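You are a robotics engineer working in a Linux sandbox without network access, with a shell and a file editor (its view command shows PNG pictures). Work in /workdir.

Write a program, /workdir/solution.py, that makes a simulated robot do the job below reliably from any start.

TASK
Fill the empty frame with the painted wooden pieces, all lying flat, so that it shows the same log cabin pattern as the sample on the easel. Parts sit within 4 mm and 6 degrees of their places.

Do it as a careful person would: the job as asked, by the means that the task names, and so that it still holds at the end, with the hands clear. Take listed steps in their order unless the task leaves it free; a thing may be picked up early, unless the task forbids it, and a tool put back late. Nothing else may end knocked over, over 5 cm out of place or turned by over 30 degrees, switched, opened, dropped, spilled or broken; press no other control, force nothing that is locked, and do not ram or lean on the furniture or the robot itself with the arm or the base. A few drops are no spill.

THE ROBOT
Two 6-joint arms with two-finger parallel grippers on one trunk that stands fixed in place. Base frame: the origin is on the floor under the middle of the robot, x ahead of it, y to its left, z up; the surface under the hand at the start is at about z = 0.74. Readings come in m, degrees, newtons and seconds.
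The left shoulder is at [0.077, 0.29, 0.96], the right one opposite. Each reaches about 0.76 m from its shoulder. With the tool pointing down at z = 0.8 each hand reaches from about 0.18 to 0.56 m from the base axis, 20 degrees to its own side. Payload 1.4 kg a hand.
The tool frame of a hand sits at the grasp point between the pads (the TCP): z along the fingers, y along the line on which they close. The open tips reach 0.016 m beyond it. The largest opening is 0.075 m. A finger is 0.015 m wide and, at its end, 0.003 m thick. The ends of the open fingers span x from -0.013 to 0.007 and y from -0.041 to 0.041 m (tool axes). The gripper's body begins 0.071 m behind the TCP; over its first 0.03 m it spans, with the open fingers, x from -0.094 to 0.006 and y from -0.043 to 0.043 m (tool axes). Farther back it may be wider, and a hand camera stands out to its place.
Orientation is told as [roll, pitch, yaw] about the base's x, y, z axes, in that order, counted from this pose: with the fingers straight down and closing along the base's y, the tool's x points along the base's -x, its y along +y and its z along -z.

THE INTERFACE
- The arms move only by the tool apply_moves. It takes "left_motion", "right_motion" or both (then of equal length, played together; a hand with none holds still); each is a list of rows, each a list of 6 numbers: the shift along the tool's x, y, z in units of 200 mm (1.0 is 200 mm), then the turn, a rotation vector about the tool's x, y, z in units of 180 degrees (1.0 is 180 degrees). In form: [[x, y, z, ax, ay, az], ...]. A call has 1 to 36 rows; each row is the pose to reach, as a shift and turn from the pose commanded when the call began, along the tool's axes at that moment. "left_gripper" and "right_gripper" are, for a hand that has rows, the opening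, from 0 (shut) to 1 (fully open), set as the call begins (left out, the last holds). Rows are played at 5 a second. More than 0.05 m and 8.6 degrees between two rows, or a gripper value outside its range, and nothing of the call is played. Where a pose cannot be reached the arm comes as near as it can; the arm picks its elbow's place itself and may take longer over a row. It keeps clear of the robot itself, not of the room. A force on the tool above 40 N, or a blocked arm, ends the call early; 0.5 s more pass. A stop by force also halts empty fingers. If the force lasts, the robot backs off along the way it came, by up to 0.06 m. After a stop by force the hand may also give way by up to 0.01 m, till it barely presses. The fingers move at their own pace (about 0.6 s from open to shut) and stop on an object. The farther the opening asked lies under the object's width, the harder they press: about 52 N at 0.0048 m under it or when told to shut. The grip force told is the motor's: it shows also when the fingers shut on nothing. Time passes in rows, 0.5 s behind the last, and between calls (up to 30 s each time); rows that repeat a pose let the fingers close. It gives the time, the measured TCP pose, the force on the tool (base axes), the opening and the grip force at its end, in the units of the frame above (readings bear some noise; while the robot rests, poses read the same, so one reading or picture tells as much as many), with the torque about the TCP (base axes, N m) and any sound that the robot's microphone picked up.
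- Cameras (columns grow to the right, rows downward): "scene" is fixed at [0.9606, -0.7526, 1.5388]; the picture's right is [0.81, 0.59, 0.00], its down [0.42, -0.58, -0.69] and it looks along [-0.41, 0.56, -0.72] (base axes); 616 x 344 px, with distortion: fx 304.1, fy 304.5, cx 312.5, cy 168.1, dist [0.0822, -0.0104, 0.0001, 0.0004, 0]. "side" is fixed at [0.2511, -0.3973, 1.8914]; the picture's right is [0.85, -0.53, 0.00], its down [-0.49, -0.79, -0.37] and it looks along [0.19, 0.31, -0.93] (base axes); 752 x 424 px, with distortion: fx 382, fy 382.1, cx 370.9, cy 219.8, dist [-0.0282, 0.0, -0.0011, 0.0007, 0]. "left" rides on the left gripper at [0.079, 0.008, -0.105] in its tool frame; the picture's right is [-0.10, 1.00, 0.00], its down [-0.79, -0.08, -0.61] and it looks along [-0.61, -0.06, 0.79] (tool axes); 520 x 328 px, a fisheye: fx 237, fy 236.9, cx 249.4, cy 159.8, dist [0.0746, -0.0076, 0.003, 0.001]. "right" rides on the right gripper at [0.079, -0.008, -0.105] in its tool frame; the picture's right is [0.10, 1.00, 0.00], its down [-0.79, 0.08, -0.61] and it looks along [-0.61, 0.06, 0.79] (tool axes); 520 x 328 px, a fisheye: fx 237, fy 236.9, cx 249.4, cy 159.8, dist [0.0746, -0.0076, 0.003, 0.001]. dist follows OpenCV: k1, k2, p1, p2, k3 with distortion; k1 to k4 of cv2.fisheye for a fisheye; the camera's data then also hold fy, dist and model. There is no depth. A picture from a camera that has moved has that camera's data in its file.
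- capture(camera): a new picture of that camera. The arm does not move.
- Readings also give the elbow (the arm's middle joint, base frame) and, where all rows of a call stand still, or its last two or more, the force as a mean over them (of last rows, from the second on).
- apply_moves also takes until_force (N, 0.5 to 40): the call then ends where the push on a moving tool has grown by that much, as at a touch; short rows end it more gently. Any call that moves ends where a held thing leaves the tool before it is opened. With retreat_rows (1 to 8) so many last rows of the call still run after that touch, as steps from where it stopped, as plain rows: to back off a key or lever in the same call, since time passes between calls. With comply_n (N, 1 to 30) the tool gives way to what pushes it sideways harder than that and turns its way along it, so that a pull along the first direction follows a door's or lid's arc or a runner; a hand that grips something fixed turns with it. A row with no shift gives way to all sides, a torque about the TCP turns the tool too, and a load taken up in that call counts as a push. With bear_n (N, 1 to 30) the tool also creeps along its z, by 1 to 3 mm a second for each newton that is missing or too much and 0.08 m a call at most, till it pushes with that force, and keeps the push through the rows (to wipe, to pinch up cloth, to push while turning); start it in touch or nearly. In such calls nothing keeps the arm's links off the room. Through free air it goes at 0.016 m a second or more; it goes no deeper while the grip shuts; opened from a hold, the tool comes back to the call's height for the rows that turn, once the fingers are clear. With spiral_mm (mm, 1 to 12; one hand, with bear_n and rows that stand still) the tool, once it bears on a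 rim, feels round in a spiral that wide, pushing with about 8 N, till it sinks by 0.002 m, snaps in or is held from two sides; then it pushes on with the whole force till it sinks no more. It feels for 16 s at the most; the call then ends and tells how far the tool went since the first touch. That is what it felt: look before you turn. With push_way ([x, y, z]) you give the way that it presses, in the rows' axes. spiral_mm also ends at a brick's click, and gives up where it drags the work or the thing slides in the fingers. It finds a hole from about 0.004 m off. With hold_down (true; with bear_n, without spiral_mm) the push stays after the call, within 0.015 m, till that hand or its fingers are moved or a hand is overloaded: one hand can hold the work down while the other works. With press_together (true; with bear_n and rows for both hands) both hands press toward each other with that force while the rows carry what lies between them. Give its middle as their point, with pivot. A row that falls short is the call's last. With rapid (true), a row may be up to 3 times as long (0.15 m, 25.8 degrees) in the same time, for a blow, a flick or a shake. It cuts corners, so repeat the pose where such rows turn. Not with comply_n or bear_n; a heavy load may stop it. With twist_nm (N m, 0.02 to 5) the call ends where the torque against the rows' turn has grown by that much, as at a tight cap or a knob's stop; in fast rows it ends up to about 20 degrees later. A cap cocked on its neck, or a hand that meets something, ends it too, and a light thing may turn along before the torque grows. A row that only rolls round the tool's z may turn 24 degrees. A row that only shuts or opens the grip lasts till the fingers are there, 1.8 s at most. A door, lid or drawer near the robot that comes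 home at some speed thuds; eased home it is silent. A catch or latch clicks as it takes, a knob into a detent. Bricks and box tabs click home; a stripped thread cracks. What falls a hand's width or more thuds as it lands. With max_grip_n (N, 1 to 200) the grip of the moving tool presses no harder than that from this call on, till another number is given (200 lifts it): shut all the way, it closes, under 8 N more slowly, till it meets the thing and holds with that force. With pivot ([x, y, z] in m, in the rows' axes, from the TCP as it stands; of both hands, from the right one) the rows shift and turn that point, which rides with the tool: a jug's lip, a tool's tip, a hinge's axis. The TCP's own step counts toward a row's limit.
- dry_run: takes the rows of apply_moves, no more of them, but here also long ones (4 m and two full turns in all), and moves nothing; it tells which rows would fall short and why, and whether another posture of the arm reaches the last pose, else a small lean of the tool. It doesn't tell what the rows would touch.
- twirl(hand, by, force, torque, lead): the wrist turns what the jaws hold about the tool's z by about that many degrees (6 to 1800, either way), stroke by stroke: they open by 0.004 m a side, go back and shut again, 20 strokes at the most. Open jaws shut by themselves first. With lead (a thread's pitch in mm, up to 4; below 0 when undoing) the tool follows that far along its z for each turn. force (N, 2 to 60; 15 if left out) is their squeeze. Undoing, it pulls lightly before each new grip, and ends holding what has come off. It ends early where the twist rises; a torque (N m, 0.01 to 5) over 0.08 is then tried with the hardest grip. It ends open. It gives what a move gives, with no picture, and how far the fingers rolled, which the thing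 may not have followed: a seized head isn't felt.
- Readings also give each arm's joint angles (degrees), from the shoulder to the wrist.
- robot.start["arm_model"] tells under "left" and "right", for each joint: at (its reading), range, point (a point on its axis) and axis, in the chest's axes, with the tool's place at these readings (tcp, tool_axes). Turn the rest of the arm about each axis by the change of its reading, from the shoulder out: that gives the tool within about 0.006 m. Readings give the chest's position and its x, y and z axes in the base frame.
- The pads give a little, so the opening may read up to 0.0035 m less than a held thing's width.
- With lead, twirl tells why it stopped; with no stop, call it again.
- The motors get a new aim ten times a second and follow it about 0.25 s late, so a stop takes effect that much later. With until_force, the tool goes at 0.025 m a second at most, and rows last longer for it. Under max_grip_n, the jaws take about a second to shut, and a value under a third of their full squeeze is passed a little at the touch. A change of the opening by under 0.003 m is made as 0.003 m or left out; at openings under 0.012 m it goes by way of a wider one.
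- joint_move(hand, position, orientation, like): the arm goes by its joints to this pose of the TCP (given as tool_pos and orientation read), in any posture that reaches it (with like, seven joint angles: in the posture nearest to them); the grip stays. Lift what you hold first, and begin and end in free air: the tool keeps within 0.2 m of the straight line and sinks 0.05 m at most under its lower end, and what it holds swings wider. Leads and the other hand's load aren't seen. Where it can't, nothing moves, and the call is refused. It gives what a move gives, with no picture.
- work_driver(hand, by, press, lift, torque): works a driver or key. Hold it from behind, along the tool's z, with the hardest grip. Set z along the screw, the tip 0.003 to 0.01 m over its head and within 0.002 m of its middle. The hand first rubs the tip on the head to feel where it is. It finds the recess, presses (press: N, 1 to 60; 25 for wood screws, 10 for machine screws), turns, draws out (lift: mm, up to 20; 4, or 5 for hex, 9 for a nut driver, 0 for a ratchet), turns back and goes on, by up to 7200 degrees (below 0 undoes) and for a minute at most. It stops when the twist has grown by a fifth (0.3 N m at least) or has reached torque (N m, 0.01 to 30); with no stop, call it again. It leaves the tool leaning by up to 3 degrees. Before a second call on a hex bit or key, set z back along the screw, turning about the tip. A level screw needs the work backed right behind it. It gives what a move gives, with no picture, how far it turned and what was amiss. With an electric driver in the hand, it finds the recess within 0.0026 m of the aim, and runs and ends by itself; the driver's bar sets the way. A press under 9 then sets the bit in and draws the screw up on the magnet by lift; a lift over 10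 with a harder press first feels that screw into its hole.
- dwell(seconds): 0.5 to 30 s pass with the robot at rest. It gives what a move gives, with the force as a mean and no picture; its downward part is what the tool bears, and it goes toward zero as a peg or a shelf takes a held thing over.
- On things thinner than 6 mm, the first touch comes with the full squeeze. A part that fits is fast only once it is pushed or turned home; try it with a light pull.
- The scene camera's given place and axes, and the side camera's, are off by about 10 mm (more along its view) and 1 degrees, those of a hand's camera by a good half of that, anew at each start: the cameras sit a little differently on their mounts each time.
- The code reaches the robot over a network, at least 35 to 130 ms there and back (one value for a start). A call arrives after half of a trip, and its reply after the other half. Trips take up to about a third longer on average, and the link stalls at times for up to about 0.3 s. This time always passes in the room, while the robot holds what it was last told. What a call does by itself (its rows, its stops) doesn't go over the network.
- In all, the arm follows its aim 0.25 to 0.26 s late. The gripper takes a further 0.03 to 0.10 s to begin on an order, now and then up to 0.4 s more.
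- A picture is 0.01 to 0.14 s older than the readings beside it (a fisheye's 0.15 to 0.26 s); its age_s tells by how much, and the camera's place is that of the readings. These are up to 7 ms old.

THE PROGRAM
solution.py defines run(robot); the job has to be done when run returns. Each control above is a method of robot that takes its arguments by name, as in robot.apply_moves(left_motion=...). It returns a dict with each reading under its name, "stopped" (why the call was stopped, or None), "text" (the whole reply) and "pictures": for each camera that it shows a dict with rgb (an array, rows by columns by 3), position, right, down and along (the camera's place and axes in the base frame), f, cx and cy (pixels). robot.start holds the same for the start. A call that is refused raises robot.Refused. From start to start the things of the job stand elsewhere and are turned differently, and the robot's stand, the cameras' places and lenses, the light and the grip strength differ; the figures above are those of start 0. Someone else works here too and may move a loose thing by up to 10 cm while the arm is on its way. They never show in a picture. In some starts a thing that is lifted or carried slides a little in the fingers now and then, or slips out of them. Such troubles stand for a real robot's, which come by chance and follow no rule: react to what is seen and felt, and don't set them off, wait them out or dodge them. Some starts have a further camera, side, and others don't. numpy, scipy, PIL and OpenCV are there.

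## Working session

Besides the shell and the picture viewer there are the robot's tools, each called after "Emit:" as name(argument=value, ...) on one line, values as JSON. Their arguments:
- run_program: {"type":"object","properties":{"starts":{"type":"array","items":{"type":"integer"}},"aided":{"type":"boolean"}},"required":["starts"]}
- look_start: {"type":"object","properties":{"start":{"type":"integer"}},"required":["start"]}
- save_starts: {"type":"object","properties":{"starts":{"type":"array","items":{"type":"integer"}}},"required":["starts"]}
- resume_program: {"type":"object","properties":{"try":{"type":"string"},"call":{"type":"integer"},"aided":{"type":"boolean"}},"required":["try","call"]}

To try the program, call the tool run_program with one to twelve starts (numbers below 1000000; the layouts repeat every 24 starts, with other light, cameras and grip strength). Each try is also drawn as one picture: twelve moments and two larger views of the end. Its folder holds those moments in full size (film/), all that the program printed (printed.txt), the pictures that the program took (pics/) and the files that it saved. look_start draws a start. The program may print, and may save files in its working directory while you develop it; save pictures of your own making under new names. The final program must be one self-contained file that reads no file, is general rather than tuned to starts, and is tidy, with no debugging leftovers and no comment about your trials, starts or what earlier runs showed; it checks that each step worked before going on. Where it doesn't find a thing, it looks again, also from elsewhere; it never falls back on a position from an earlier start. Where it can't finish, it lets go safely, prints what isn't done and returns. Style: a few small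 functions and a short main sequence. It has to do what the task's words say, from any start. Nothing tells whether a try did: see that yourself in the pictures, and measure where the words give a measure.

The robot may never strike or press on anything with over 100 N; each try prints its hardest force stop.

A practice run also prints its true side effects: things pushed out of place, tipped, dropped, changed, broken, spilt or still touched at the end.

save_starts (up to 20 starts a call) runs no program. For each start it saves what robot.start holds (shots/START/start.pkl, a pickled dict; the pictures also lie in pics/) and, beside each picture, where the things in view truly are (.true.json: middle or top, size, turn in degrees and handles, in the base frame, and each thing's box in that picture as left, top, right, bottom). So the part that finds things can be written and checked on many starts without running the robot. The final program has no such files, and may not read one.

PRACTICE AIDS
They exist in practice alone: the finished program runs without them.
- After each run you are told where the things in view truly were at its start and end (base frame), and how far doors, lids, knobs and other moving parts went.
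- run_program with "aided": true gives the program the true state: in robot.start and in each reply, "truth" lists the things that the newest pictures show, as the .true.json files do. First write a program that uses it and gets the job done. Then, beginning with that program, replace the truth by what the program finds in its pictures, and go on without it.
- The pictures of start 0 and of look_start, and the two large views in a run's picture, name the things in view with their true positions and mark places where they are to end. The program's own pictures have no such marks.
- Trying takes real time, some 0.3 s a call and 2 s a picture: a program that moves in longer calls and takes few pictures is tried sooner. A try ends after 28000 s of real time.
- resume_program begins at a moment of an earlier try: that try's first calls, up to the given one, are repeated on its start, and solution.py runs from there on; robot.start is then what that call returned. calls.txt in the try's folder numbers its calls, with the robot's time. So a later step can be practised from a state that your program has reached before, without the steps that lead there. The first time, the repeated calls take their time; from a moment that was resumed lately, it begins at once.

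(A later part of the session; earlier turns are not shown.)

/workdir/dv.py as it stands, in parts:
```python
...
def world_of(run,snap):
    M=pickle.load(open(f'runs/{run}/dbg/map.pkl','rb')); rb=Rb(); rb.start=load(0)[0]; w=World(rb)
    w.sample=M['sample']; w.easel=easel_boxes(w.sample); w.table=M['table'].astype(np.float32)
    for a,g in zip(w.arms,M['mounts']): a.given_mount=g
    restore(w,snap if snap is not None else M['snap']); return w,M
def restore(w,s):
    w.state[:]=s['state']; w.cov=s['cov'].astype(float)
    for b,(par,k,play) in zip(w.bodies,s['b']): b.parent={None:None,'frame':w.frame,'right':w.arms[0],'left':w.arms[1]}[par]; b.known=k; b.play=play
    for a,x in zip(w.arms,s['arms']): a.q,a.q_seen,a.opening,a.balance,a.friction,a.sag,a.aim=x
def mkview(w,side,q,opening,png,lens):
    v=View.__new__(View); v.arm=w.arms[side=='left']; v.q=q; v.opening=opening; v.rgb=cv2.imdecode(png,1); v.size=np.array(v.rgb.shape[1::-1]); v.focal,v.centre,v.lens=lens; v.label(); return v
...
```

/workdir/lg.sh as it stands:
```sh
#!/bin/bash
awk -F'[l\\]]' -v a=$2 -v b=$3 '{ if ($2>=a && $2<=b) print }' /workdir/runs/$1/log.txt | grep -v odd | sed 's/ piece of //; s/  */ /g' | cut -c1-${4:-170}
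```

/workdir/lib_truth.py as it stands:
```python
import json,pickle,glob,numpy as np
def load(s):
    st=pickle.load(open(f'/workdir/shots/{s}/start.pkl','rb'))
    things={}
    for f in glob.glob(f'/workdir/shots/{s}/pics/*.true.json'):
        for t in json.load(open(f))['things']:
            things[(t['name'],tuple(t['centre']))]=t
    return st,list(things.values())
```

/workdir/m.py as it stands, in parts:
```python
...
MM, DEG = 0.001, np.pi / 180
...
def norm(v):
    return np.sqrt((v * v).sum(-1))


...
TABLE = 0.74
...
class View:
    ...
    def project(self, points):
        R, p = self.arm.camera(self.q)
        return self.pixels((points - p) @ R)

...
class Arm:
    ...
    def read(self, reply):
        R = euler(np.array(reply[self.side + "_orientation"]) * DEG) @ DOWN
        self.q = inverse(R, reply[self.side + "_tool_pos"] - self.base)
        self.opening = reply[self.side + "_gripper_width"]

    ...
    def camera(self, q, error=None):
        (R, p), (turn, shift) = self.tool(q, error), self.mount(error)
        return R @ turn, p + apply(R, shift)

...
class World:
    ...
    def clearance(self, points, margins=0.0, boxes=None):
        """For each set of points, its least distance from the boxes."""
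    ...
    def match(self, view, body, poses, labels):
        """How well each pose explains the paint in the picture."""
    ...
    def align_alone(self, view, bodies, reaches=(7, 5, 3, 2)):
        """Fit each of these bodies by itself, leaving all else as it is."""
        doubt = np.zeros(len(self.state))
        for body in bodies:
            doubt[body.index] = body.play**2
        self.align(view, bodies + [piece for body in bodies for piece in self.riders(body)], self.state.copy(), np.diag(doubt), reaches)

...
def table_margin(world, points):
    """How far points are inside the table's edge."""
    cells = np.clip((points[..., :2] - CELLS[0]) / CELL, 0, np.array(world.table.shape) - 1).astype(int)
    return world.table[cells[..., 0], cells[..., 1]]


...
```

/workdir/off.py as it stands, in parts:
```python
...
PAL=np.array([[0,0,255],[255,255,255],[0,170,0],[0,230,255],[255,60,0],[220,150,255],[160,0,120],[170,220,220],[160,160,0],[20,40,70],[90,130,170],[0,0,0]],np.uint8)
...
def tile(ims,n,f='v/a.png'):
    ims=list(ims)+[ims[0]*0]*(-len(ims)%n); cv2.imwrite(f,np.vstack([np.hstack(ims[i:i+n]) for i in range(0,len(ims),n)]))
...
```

View /workdir/v/a.png

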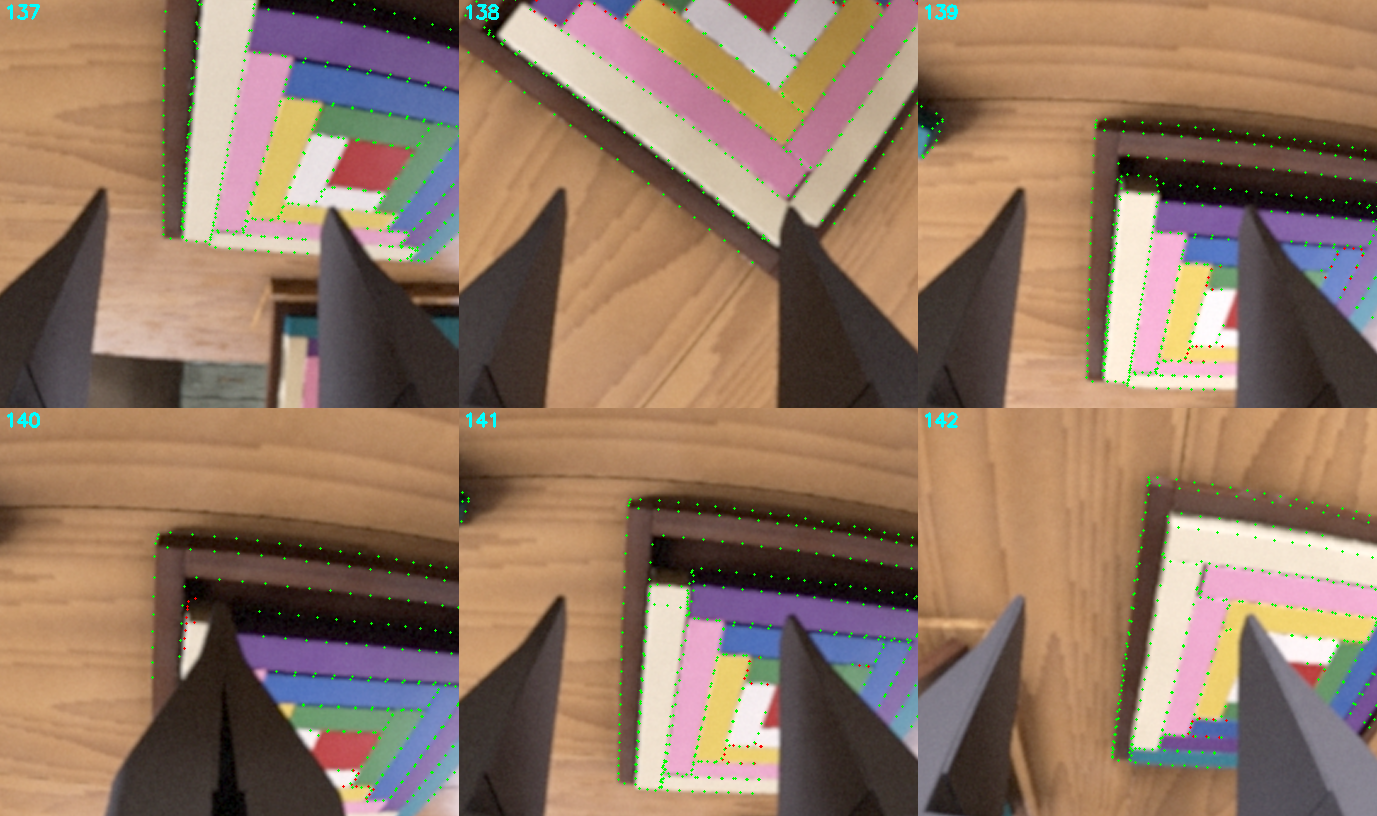

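View /workdir/runs/027_start11/film.png

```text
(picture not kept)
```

```bash
cd /workdir && cat off.py t2.py; ./lg.sh 027_start11 0 3 190; ./lg.sh 027_start11 117 123 190
```

```text
import pickle,glob,sys,time as _t
import numpy as np
from lib_truth import load
def src(parts):
    return ''.join(open(f).read() for f in sorted(glob.glob('/workdir/src/[%s]_*.py'%parts)))
open('/workdir/m.py','w').write(src('a-y'))
from m import *
import m
np.set_printoptions(precision=2,suppress=True,linewidth=200)
RUNS={0:'012',2:'013',6:'013',9:'013',13:'013',15:'013',20:'013',23:'013'}
class Rb: pass
def survey_views(s):
    rb=Rb(); rb.start=load(s)[0]; w=World(rb); V=[]; G=[]
    for tag,h,r,pic in pickle.load(open(f'runs/{RUNS[s]}_start{s}/log.pkl','rb')):
        a=w.arms[h=='left']; a.read(r); (V if tag=='survey' else G).append(View(pic,a))
    return w,V,G
PAL=np.array([[0,0,255],[255,255,255],[0,170,0],[0,230,255],[255,60,0],[220,150,255],[160,0,120],[170,220,220],[160,160,0],[20,40,70],[90,130,170],[0,0,0]],np.uint8)
def overlay(w,v,sc=1.5):
    im=cv2.resize((255*(v.rgb[:,:,::-1]/255.)**0.7).astype(np.uint8),None,fx=sc,fy=sc,interpolation=cv2.INTER_CUBIC)
    for b in w.bodies:
        if b.known:
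            rows=w.edges_in_sight(v,[b])[0]
            if len(rows):
              for u in w.edge_pixels(v,w.state[None],rows,w.edges[rows,0])[0]: cv2.circle(im,tuple(int(x) for x in (u+0.5)*sc),1,(0,255,0) if b.seen else (0,0,255),-1)
    return im
def tile(ims,n,f='v/a.png'):
    ims=list(ims)+[ims[0]*0]*(-len(ims)%n); cv2.imwrite(f,np.vstack([np.hstack(ims[i:i+n]) for i in range(0,len(ims),n)]))
def compare(w,s,verbose=False):
    T=load(s%24)[1]; A=[];B=[];dy=[];miss=[]
    for t in T:
        n=t['name'].split()[0]; b=w.frame if n=='empty' else [p for p in w.pieces if COLOURS[p.colour]==n and abs(2*p.half[0]-t['size'][0])<.002][0]
        if not b.known: miss.append(f"{n}{t['size'][0]}"); continue
        R,p=w.pose(b); A.append(p[:2]); B.append(t['centre'][:2]); dy.append(wrap(angles_of(R)[2]-t['yaw']*DEG,np.pi/2 if n in('empty','red') else np.pi))
    A,B=np.array(A),np.array(B); a=np.median(dy); 
    for _ in range(3):
        E=(A-A.mean(0))@rot(2,a)[:2,:2]-(B-B.mean(0)); E-=np.median(E,0); C=B-B.mean(0); g=norm(E)<0.02; a+=(C[g,0]*E[g,1]-C[g,1]*E[g,0]).sum()/(C[g]**2).sum()
    print(s,'missing',miss,[str(p) for p in w.pieces if not p.known and p.colour==8],'shift',np.median(A-B,0)/MM,'rot %.2f'%(a/DEG),'err med %.1f max %.1f frame %.1f'%(np.median(norm(E))/MM,norm(E).max()/MM,norm(E[0])/MM),'yaw rms %.2f'%(np.std(dy)/DEG),'scale %.4f'%((C*E).sum()/(C**2).sum()),'sample',w.sample[:3],(w.sample[3:]/DEG).round())
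def pin(w,s,doubt):
    for b in w.bodies: b.known=False
    for t in load(s%24)[1]:
        n=t['name'].split()[0]; b=w.frame if n=='empty' else [p for p in w.pieces if COLOURS[p.colour]==n and abs(2*p.half[0]-t['size'][0])<.002][0]
        w.put(b,(rot(2,t['yaw']*DEG),np.array(t['centre'])),doubt)
from off import *
ims=[];S={}
for s in RUNS:
    w,V,G=survey_views(s); t=time.time(); make_map(w,V); compare(w,s)
    for arm in w.arms: e=arm.error; print('    ',arm.side,e[:6]/DEG,e[12:15]/MM,e[15:18]/DEG,e[18:21]/MM,e[21:]/DEG)
    S[s]=(w,V,G)
    sh=paint_map(V,TABLE+.8*STRIP); im=(sh@PAL[:11]).astype(np.uint8); im[abs(w.table-0.003)<0.002]=[0,255,0]; ims.append(im[::-1,::-1][20:340])
print(time.time()-t); tile(ims,3); pickle.dump(S,open('S.pkl','wb'))
[c49 l0] map: missing ['cream162 mm']
[c49 l0] find cream162 mm
[c52 l1] look r 0.06s frame 0 0.00 [544.3 91.2] -1.2
[c54 l2] look r 0.06s frame 0 0.00 [544.3 91.2] -1.2
[c56 l3] look r 0.10s frame 0 0.00 [544.1 90.9] -1.2
[c389 l117] look l 0.11s frame 0 0.44 [544.5 90.4] -1.1
[c390 l117] glide [ 2.7 0.7 -39.3] miss [ 0.6 -0.4 -0.2] [-0.1 -0.3 -0.1] dq [-0.01, -0.01, 0.08, -0.34, -0.09, 0.07] 
[c391 l118] look l 0.10s frame 0 0.48 [544.5 90.4] -1.1
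[c392 l118] glide [ -1. 0.7 -17.9] miss [ 0. -1. 0.5] [-0.2 -0.2 -0.1] dq [-0.09, -0.05, -0.02, -0.16, 0.0, 0.02] 
[c393 l118] shut [0.0167, 0.0751]
[c394 l118] glide [ 0. 0. 50.] miss [-0.3 1. -0.7] [0.2 0.1 0. ] dq [0.05, 0.03, 0.07, 0.12, -0.04, 0.04] 
[c395 l119] look l 0.20s frame 0 0.31 [544.5 90.4] -1.1 held 1 0.83 [ -6.3 -0.1 -21.3] [ 0. -21.6 0.1]
[c395 l119] -> pick True
[c395 l119] seat left white36 mm short 0
[c397 l120] look l 0.25s frame 1 0.88 [544.5 90.4] -1.1 held 1 0.87 [ -7.1 -0. -20.7] [ 0. -21.8 0. ]
[c398 l120] glide [ 2.7 -2.9 -24.7] miss [-1.2 0.2 0.1] [ 0.2 0. -0.3] dq [-0.06, -0.2, 0.28, 0.08, -0.22, 0.25] 
[c399 l121] look l 0.28s frame 1 0.82 [544.5 90.4] -1.2 held 1 0.87 [ -7.2 -0. -20.2] [ -0. -22.1 0. ]
[c400 l121] glide [ 0.3 -0.5 -16.1] miss [-1.9 1.5 -3.3] [0.3 0.6 0.3] dq [0.08, 0.07, 0.52, -0.02, -0.17, -0.24] 
[c401 l121] glide [ 1.9 -1.5 3.3] miss [ 2.5 -1.2 4.3] [-0.1 -0.8 -0.2] dq [-0.08, -0.24, -0.46, -0.02, -0.04, 0.13] 
[c402 l121] glide [-2.5 1.2 -4.3] miss [-1.5 1.3 -3.4] [0.1 0.6 0.2] dq [0.12, 0.33, 0.1, 0.14, 0.04, -0.12] 
[c403 l121] glide [9.1 6. 3.4] miss [ 0.6 -0.4 -1.2] [-0.2 -0.1 0. ] dq [0.02, 0.18, 0.01, -0.33, 0.2, -0.04] 
[c405 l121] glide [ 0. 0. 18.] miss [ 1.1 -0.8 1.4] [-0.1 -0.3 0. ] dq [-0.05, -0.01, -0.26, -0.05, 0.05, -0.09] 
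[c406 l121] glide [ 0. 0. 30.] miss [ 0.8 -0.3 4.3] [-0.1 -0.5 0. ] dq [-0.01, -0.59, 0.26, -0.14, 0.04, -0.02] 
[c407 l122] look l 0.25s frame 1 0.92 [548.2 90.6] -1.2
[c407 l122] -> seat None gaps [-0.5 1. -2. -0.5 1. -2.4] roll 0.1 fit 0.88
[c407 l122] examine white36 mm
[c407 l122] inspect white36 mm
[c409 l123] look l 0.42s frame 0 0.30 [548.3 90.8] -1.2
[c409 l123] -> inspect True gaps [13.5 -1.8 2.9 13.6 -1.8 1.9] roll -3.6 fit 0.80
[c409 l123] -> examine None gaps [13.8 -2.2 0. 13.9 -2.2 0. ] roll -0.0 fit 0.80
[c409 l123] -> lay False
[c409 l123] audit
[c409 l123] inspect
```

```bash
cd /workdir && export OMP_NUM_THREADS=1 OPENBLAS_NUM_THREADS=1 && cat > t18.py <<'E'
from dv import *
run=sys.argv[1]; spot=np.array([*map(float,sys.argv[2:4]),TABLE+.018]); w,M=world_of(run,None); ims=[]
V=[mkview(w,*x) for x in M['views']]
for n,v in enumerate(V):
    u=v.project(spot[None])[0]; d=norm(v.arm.camera(v.q)[1]-spot)
    if 20<u[0]<500 and 10<u[1]<310 and d<.6:
        x,y=np.clip(u,[70,60],[450,268]).astype(int); a=v.rgb[y-60:y+60,x-70:x+70,::-1]; b=PAL[v.labels[y-60:y+60,x-70:x+70]]
        im=cv2.resize(np.vstack([a,b]),None,fx=1.6,fy=1.6); cv2.putText(im,'%d %.2f'%(n,d),(4,18),0,.5,(255,255,0),1); ims.append(im)
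tile(ims,6); print(table_margin(w,spot), w.sample, w.clearance(spot[None,None]+.03*Z,boxes=w.easel))
E
python t18.py 027_start11 0.745 -0.13; cp v/a.png v/b.png;  python dv.py 027_start11 122 123
```

```text
0.21484375 [0.75 0.09 0.85 0.05 1.06] [1.]
```

View /workdir/v/b.png

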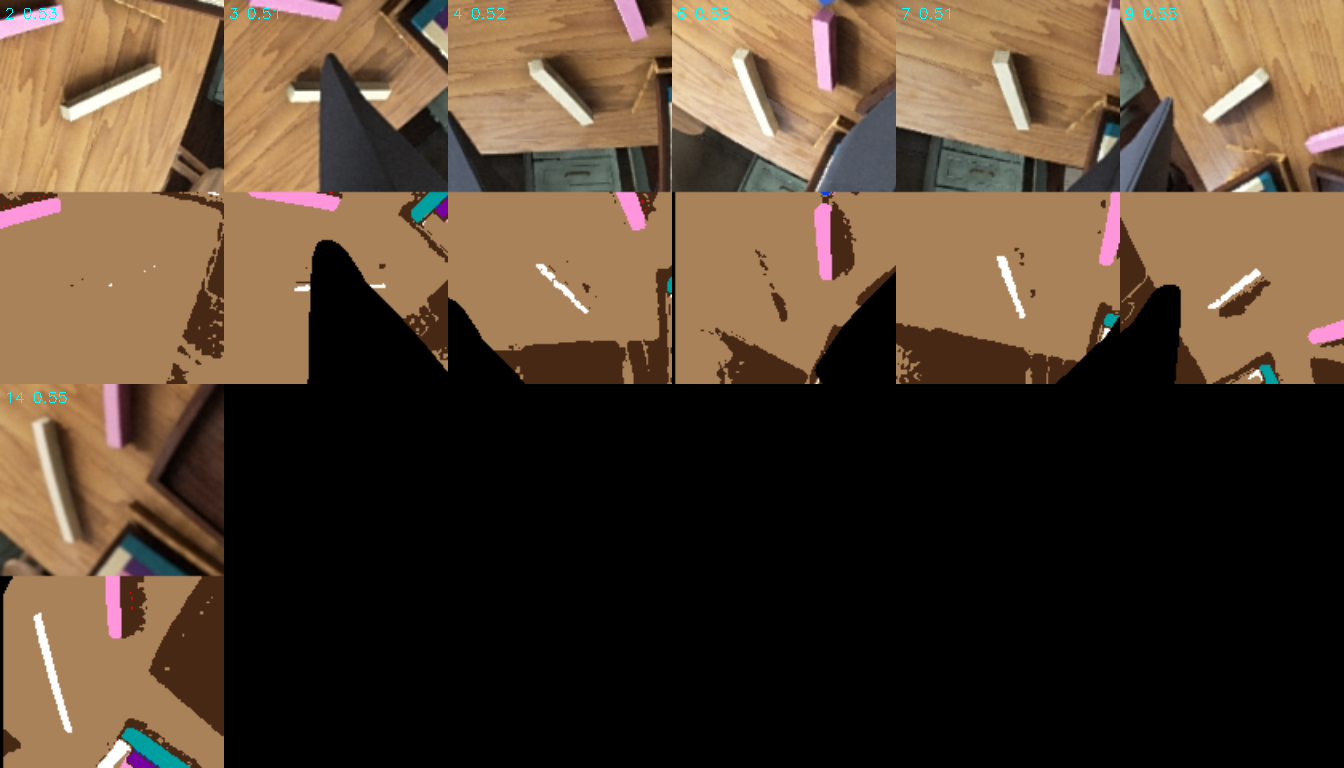

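View /workdir/v/a.png

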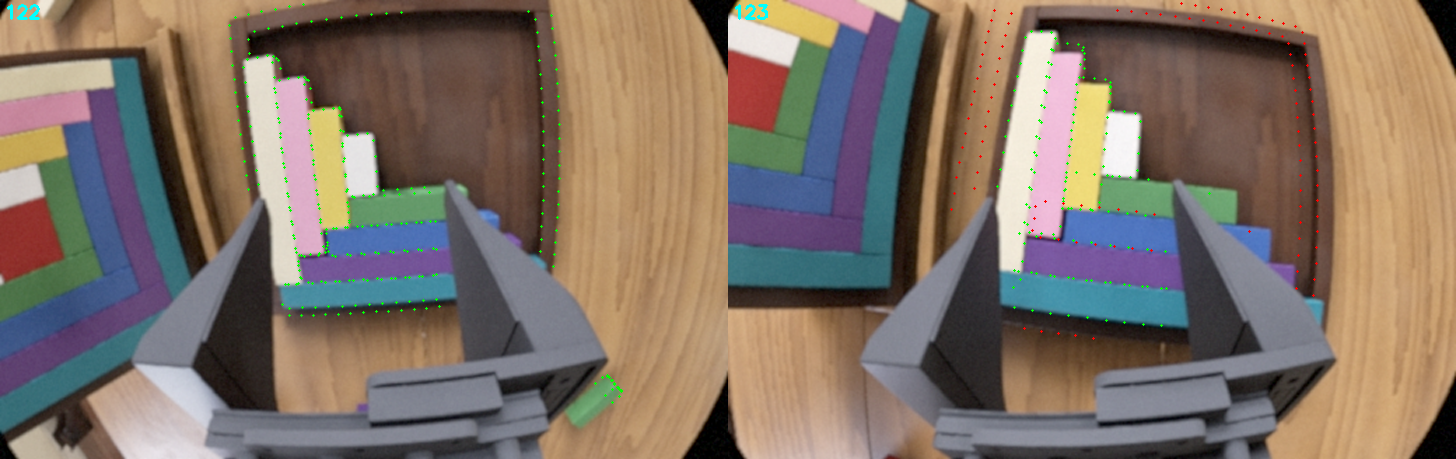

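```bash
cd /workdir && export OMP_NUM_THREADS=1 OPENBLAS_NUM_THREADS=1 && ./lg.sh 027_start11 124 129 150; grep -n "^40[5-9]\|^41[0-2]" runs/027_start11/calls.txt | cut -c1-200; python - <<'E'
from dv import *
for n in (122,123,124,125):
    d=pickle.load(open(f'runs/027_start11/dbg/{n:03d}.pkl','rb')); a=d['before']['arms'][d['side']=='left']
    print(n,d['side'],d['q']/DEG,a[0]/DEG,a[6]/DEG)
E
python dv.py 027_start11 124 125
```

```text
[c412 l124] look l 0.40s frame 1 0.83 [547.1 90.9] -1.1
[c412 l124] -> inspect True
[c412 l124] inspect
[c414 l125] look l 0.31s frame 1 0.82 [546.2 90.9] -1.2
[c414 l125] -> inspect True
[c414 l125] inspect
[c416 l126] look l 0.32s frame 1 0.89 [545.8 90.9] -1.2
[c416 l126] -> inspect True
[c416 l126] inspect
[c418 l127] look l 0.26s frame 1 0.85 [545.6 91. ] -1.1
[c418 l127] -> inspect True
[c418 l127] -> audit ['white36 mm', 'red piece of 36 mm', 'white piece of 54 mm', 'green piece of 54 mm', 'yellow piece of 90 mm', 'blue piece of 90 m
[c418 l127] lay white36 mm
[c418 l127] examine white36 mm
[c418 l127] inspect white36 mm
[c420 l128] look l 0.26s frame 1 0.87 [545.5 91. ] -1.1
[c420 l128] -> inspect True gaps [ 0.1 1.2 -2.7 0.1 1.2 -2.3] roll -0.8 fit 0.88
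[c420 l128] -> examine None gaps [ 0. 1. -0. 0.1 1. -0. ] roll -0.0 fit 0.88
[c420 l128] -> lay True gaps [ 0. 1. -0. 0.1 1. -0. ] roll -0.0 fit 0.88
[c420 l128] lay red36 mm
[c420 l128] pick left red36 mm tilt -40 roll 0 along 19
[c422 l129] look l 0.12s frame 1 0.72 [545.5 91.1] -1.1
[c423 l129] glide [ 2.1 1. -68.8] miss [-1.8 0.3 -1. ] [-0.3 0.3 0.1] dq [0.11, -0.16, 0.43, 0.04, 0.24, -0.14] 
405:405 660.6 s apply_moves
406:406 664.6 s apply_moves
407:407 666.9 s capture
408:408 668.9 s apply_moves
409:409 669.3 s capture
410:410 699.1 s apply_moves
411:411 700.4 s apply_moves
412:412 700.8 s capture
122 left [ -12.21   70.44   32.67   68.03   22.56 -100.42] [ -12.21   70.44   32.67   68.03   22.56 -100.42] [ -12.19   71.53   31.99   68.43   22.65 -100.42]
123 left [  -4.04   63.     68.58   33.6    43.34 -106.89] [  -4.04   63.     68.58   33.6    43.34 -106.89] [  -3.79   61.71   69.58   33.23   44.05 -107.14]
124 left [-43.09  57.5   77.72  32.32 -43.92 101.42] [-43.09  57.5   77.72  32.32 -43.92 101.42] [-43.15  58.7   76.37  32.97 -44.02 101.46]
125 left [-51.86  59.3   73.95  42.71 -43.99  89.99] [-51.86  59.3   73.95  42.71 -43.99  89.99] [-51.97  60.78  72.09  43.82 -44.53  89.23]
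```

View /workdir/v/a.png

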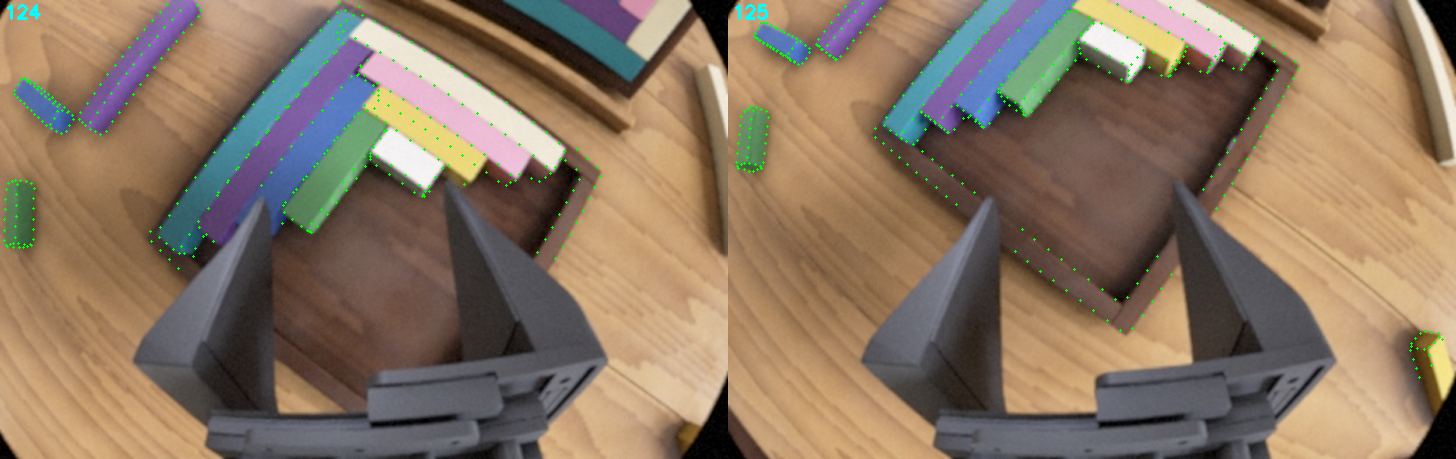

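```bash
cd /workdir && export OMP_NUM_THREADS=1 OPENBLAS_NUM_THREADS=1 && cat > t19.py <<'E'
from dv import *
import re
for run in sorted(glob.glob('runs/'+sys.argv[1]+'_*')):
    run=run[5:]; L=open(f'runs/{run}/log.txt').read().split('\n'); L=[l for l in L if ' odd ' not in l]; w,M=world_of(run,None); out=[]; tot=0
    for i,l in enumerate(L):
        mm=re.match(r'\[c(\d+) l(\d+)\]\s+look (.) \S+ frame (\d) (\S+)',l)
        if not mm or float(mm[5])==0: continue
        tot+=1
        if float(mm[5])>.6: continue
        n=int(mm[2]); d=pickle.load(open(f'runs/{run}/dbg/{n:03d}.pkl','rb')); restore(w,d['before']); v=mkview(w,d['side'],d['q'],d['opening'],d['png'],d['lens']); w.focus=None
        w.align_alone(v,[w.frame],(2,))
        if w.frame.shown>18: out.append('%d%s:%s(%.0f,%s,e%.0f)'%(n,mm[3],mm[5],w.frame.shown,'g' if 'glide' in L[i-1] else 's',d['q'][2]/DEG))
    print(run,tot,*out)
E
python t19.py 027
```

```text
027_start0 150
027_start1 203 29r:0.55(28,g,e129) 40r:0.51(33,g,e127) 126r:0.54(28,g,e99) 132r:0.60(28,g,e49) 191l:0.59(27,g,e66)
027_start10 300 83l:0.60(23,g,e123) 144r:0.38(115,g,e66) 174l:0.58(28,s,e121) 321l:0.59(93,g,e126)
027_start11 180 44l:0.36(40,s,e57) 45l:0.44(39,g,e61) 46l:0.33(40,g,e56) 123l:0.30(80,s,e69)
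027_start12 157 15r:0.58(64,g,e79)
027_start14 175 34r:0.45(44,g,e61)
027_start15 167
027_start23 155
027_start7 163 32r:0.59(52,g,e104)
027_start8 168
```

```bash
cd /workdir && export OMP_NUM_THREADS=1 OPENBLAS_NUM_THREADS=1 && ./lg.sh 027_start11 37 49 140 | grep -v "shut\|inspect"; python dv.py 027_start11 41 43 44 45 46 47
```

```text
[c141 l37] look l 0.32s frame 1 0.72 [544.8 90.8] -1.1
[c142 l37] glide [ -1.1 0.4 -19.7] miss [1.3 1.4 0.3] [-0.3 -0.1 0.3] dq [0.29, -0.08, 0.15, -0.29, 0.23, -0.15] 
[c143 l37] glide [43.7 -2.3 -0.2] miss [-0.4 -0.3 1.3] [-0.3 -0. 0.1] dq [0.02, -0.34, 0.4, -0.18, 0.17, -0.18] 
[c144 l37] glide [-8. 0.1 20. ] miss [ 0.7 -1.2 -0.8] [-0.1 -0.1 0.2] dq [-0.08, 0.17, -0.08, -0.25, -0.05, -0.3] 
[c145 l37] glide [ 0. 0. 30.] miss [ 1. -0. 0.1] [-0. 0.1 0. ] dq [0.05, 0.38, -0.75, 0.47, 0.06, 0.03] 
[c146 l38] look l 0.33s frame 1 0.76 [544.7 90.7] -1.4
[c146 l38] -> push None gaps [22.6 0. -0.4 22.8 0. 0.2] roll 0.7 fit 0.62
[c146 l38] push cream144 mm left in lean 24 [30.7 0. -0. ]
[c148 l39] look l 0.21s frame 1 0.94 [544.6 90.6] -1.3
[c149 l39] glide [0. 0. 5.] miss [ 2.1 -1.1 3.5] [-0.2 -0.4 0.1] dq [-0.01, 0.07, -0.82, 0.36, -0.05, -0.07] 
[c149 l39] -> push None gaps [41.2 5.3 -0. 41.4 5.3 0. ] roll 0.0 fit 0.69
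[c149 l39] push cream144 mm left in lean 24 [45. 0. -0.]
[c151 l40] look l 0.12s frame 1 0.95 [544.5 90.7] -1.2
[c152 l40] glide [ 2.1 -2.7 -26.8] miss [-2.1 -1.1 0.6] [-0. 0.1 0.2] dq [-0.23, -0.31, 0.42, -0.05, -0.14, -0.43] 
[c153 l41] look l 0.18s frame 1 0.95 [544.5 90.7] -1.2
[c154 l41] glide [ 1.6 1.3 -19.8] miss [-0.7 0.8 0.8] [-0. 0.1 0.1] dq [0.07, -0.23, 0.21, 0.11, 0.09, -0.04] 
[c155 l41] glide [45.7 -1.8 -0.7] miss [-0.2 -0.1 1.8] [-0.1 0.2 -0.1] dq [0.04, -0.07, -0.36, 0.58, 0.21, 0.09] 
[c156 l41] glide [-8. 0.2 20. ] miss [-1.3 0.6 -1. ] [0.1 0.3 0.1] dq [-0.03, 0.01, 0.12, 0.18, -0.08, -0.15] 
[c157 l41] glide [ 0. 0. 30.] miss [ 0.1 0.8 -0.4] [-0. 0. 0.] dq [0.08, -0.06, 0.21, -0.15, 0.04, 0.07] 
[c158 l42] look l 0.13s frame 1 0.90 [544.5 90.9] -1.2
[c158 l42] -> push None gaps [ 6.6 5.1 -1.6 3.1 5.1 -1.8] roll 1.6 fit 0.94
[c158 l42] examine cream144 mm
[c160 l43] look l 0.25s frame 1 0.76 [544.5 90.5] -1.2
[c160 l43] -> examine None gaps [ 6.2 6.2 -0. 2.6 6.2 -0. ] roll 0.0 fit 0.81
[c160 l43] push cream144 mm left in lean 34 [14.4 0. -0. ]
[c162 l44] look l 0.22s frame 0 0.36 [544.3 90.7] -1.2
[c163 l44] glide [ 3.7 3.5 -27.4] miss [ 0.8 -0.6 0.6] [0.1 0.1 0. ] dq [-0.05, 0.31, -0.79, 0.57, -0.11, -0.03] 
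[c164 l45] look l 0.20s frame 0 0.44 [544.3 90.8] -1.2
[c165 l45] glide [ -2.3 2. -20.5] miss [ 1. -0.5 1.4] [ 0. -0.2 0.1] dq [-0.05, -0.05, -0.16, -0.01, -0.18, -0.06] 
[c166 l45] glide [13.4 0.2 -1.4] miss [-1. 0.3 0.1] [0.2 0.3 0.2] dq [-0.05, 0.01, -0.17, 0.5, -0.18, -0.15] 
[c167 l45] glide [-8. 0.2 20. ] miss [-3.1 1.2 -2. ] [0.2 0.5 0.1] dq [-0.02, -0.26, 0.75, 0.07, -0.05, -0.07] 
[c168 l45] glide [ 0. 0. 30.] miss [ 0.5 1.3 -2.2] [-0. 0. 0.1] dq [0.14, 0.12, 0.27, -0.39, 0.02, 0.03] 
[c169 l46] look l 0.12s frame 0 0.33 [543.9 90.7] -1.4
[c169 l46] -> push None gaps [ 0.6 6.5 -1.3 0.6 6.5 -0.5] roll 1.8 fit 0.86
[c169 l46] examine cream144 mm
[c172 l47] look l 0.21s frame 1 0.75 [543.7 90.4] -1.3
[c172 l47] -> examine None gaps [-0.7 6.5 -0. -0.1 6.5 -0. ] roll 0.0 fit 0.86
[c172 l47] push cream144 mm left in lean 44 [-0. 16. -0.]
[c174 l48] look l 0.16s frame 1 0.79 [543.7 90.7] -1.3
[c175 l48] glide [ 2.5 1.1 -25.5] miss [ 1.1 1.3 -1.8] [-0.1 0.4 0.2] dq [0.2, 0.43, -0.64, 0.48, 0.19, -0.18] 
[c176 l49] look l 0.16s frame 1 0.85 [543.8 90.8] -1.2
[c177 l49] glide [ -2.1 -0.7 -16.9] miss [ 0.7 -1.2 1.9] [ 0.1 -0.2 0. ] dq [-0.12, 0.05, -0.44, 0.24, -0.25, 0.01] 
[c178 l49] glide [-0.4 17.2 -1.9] miss [ 0.9 -2.5 1. ] [-0.4 -0.3 -0.5] dq [-0.06, 0.07, -0.15, -0.36, 0.4, 0.18] 
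[c179 l49] glide [-0.2 -8. 20. ] miss [-0.3 -1.4 -2. ] [-0.2 0. 0.1] dq [-0.11, 0.28, -0.04, -0.35, -0.01, -0.31] 
[c180 l49] glide [ 0. 0. 30.] miss [ 0.3 0.4 -3.7] [0.1 0.2 0. ] dq [0.05, 0.5, -0.21, -0.08, 0.0, 0.03] 
```

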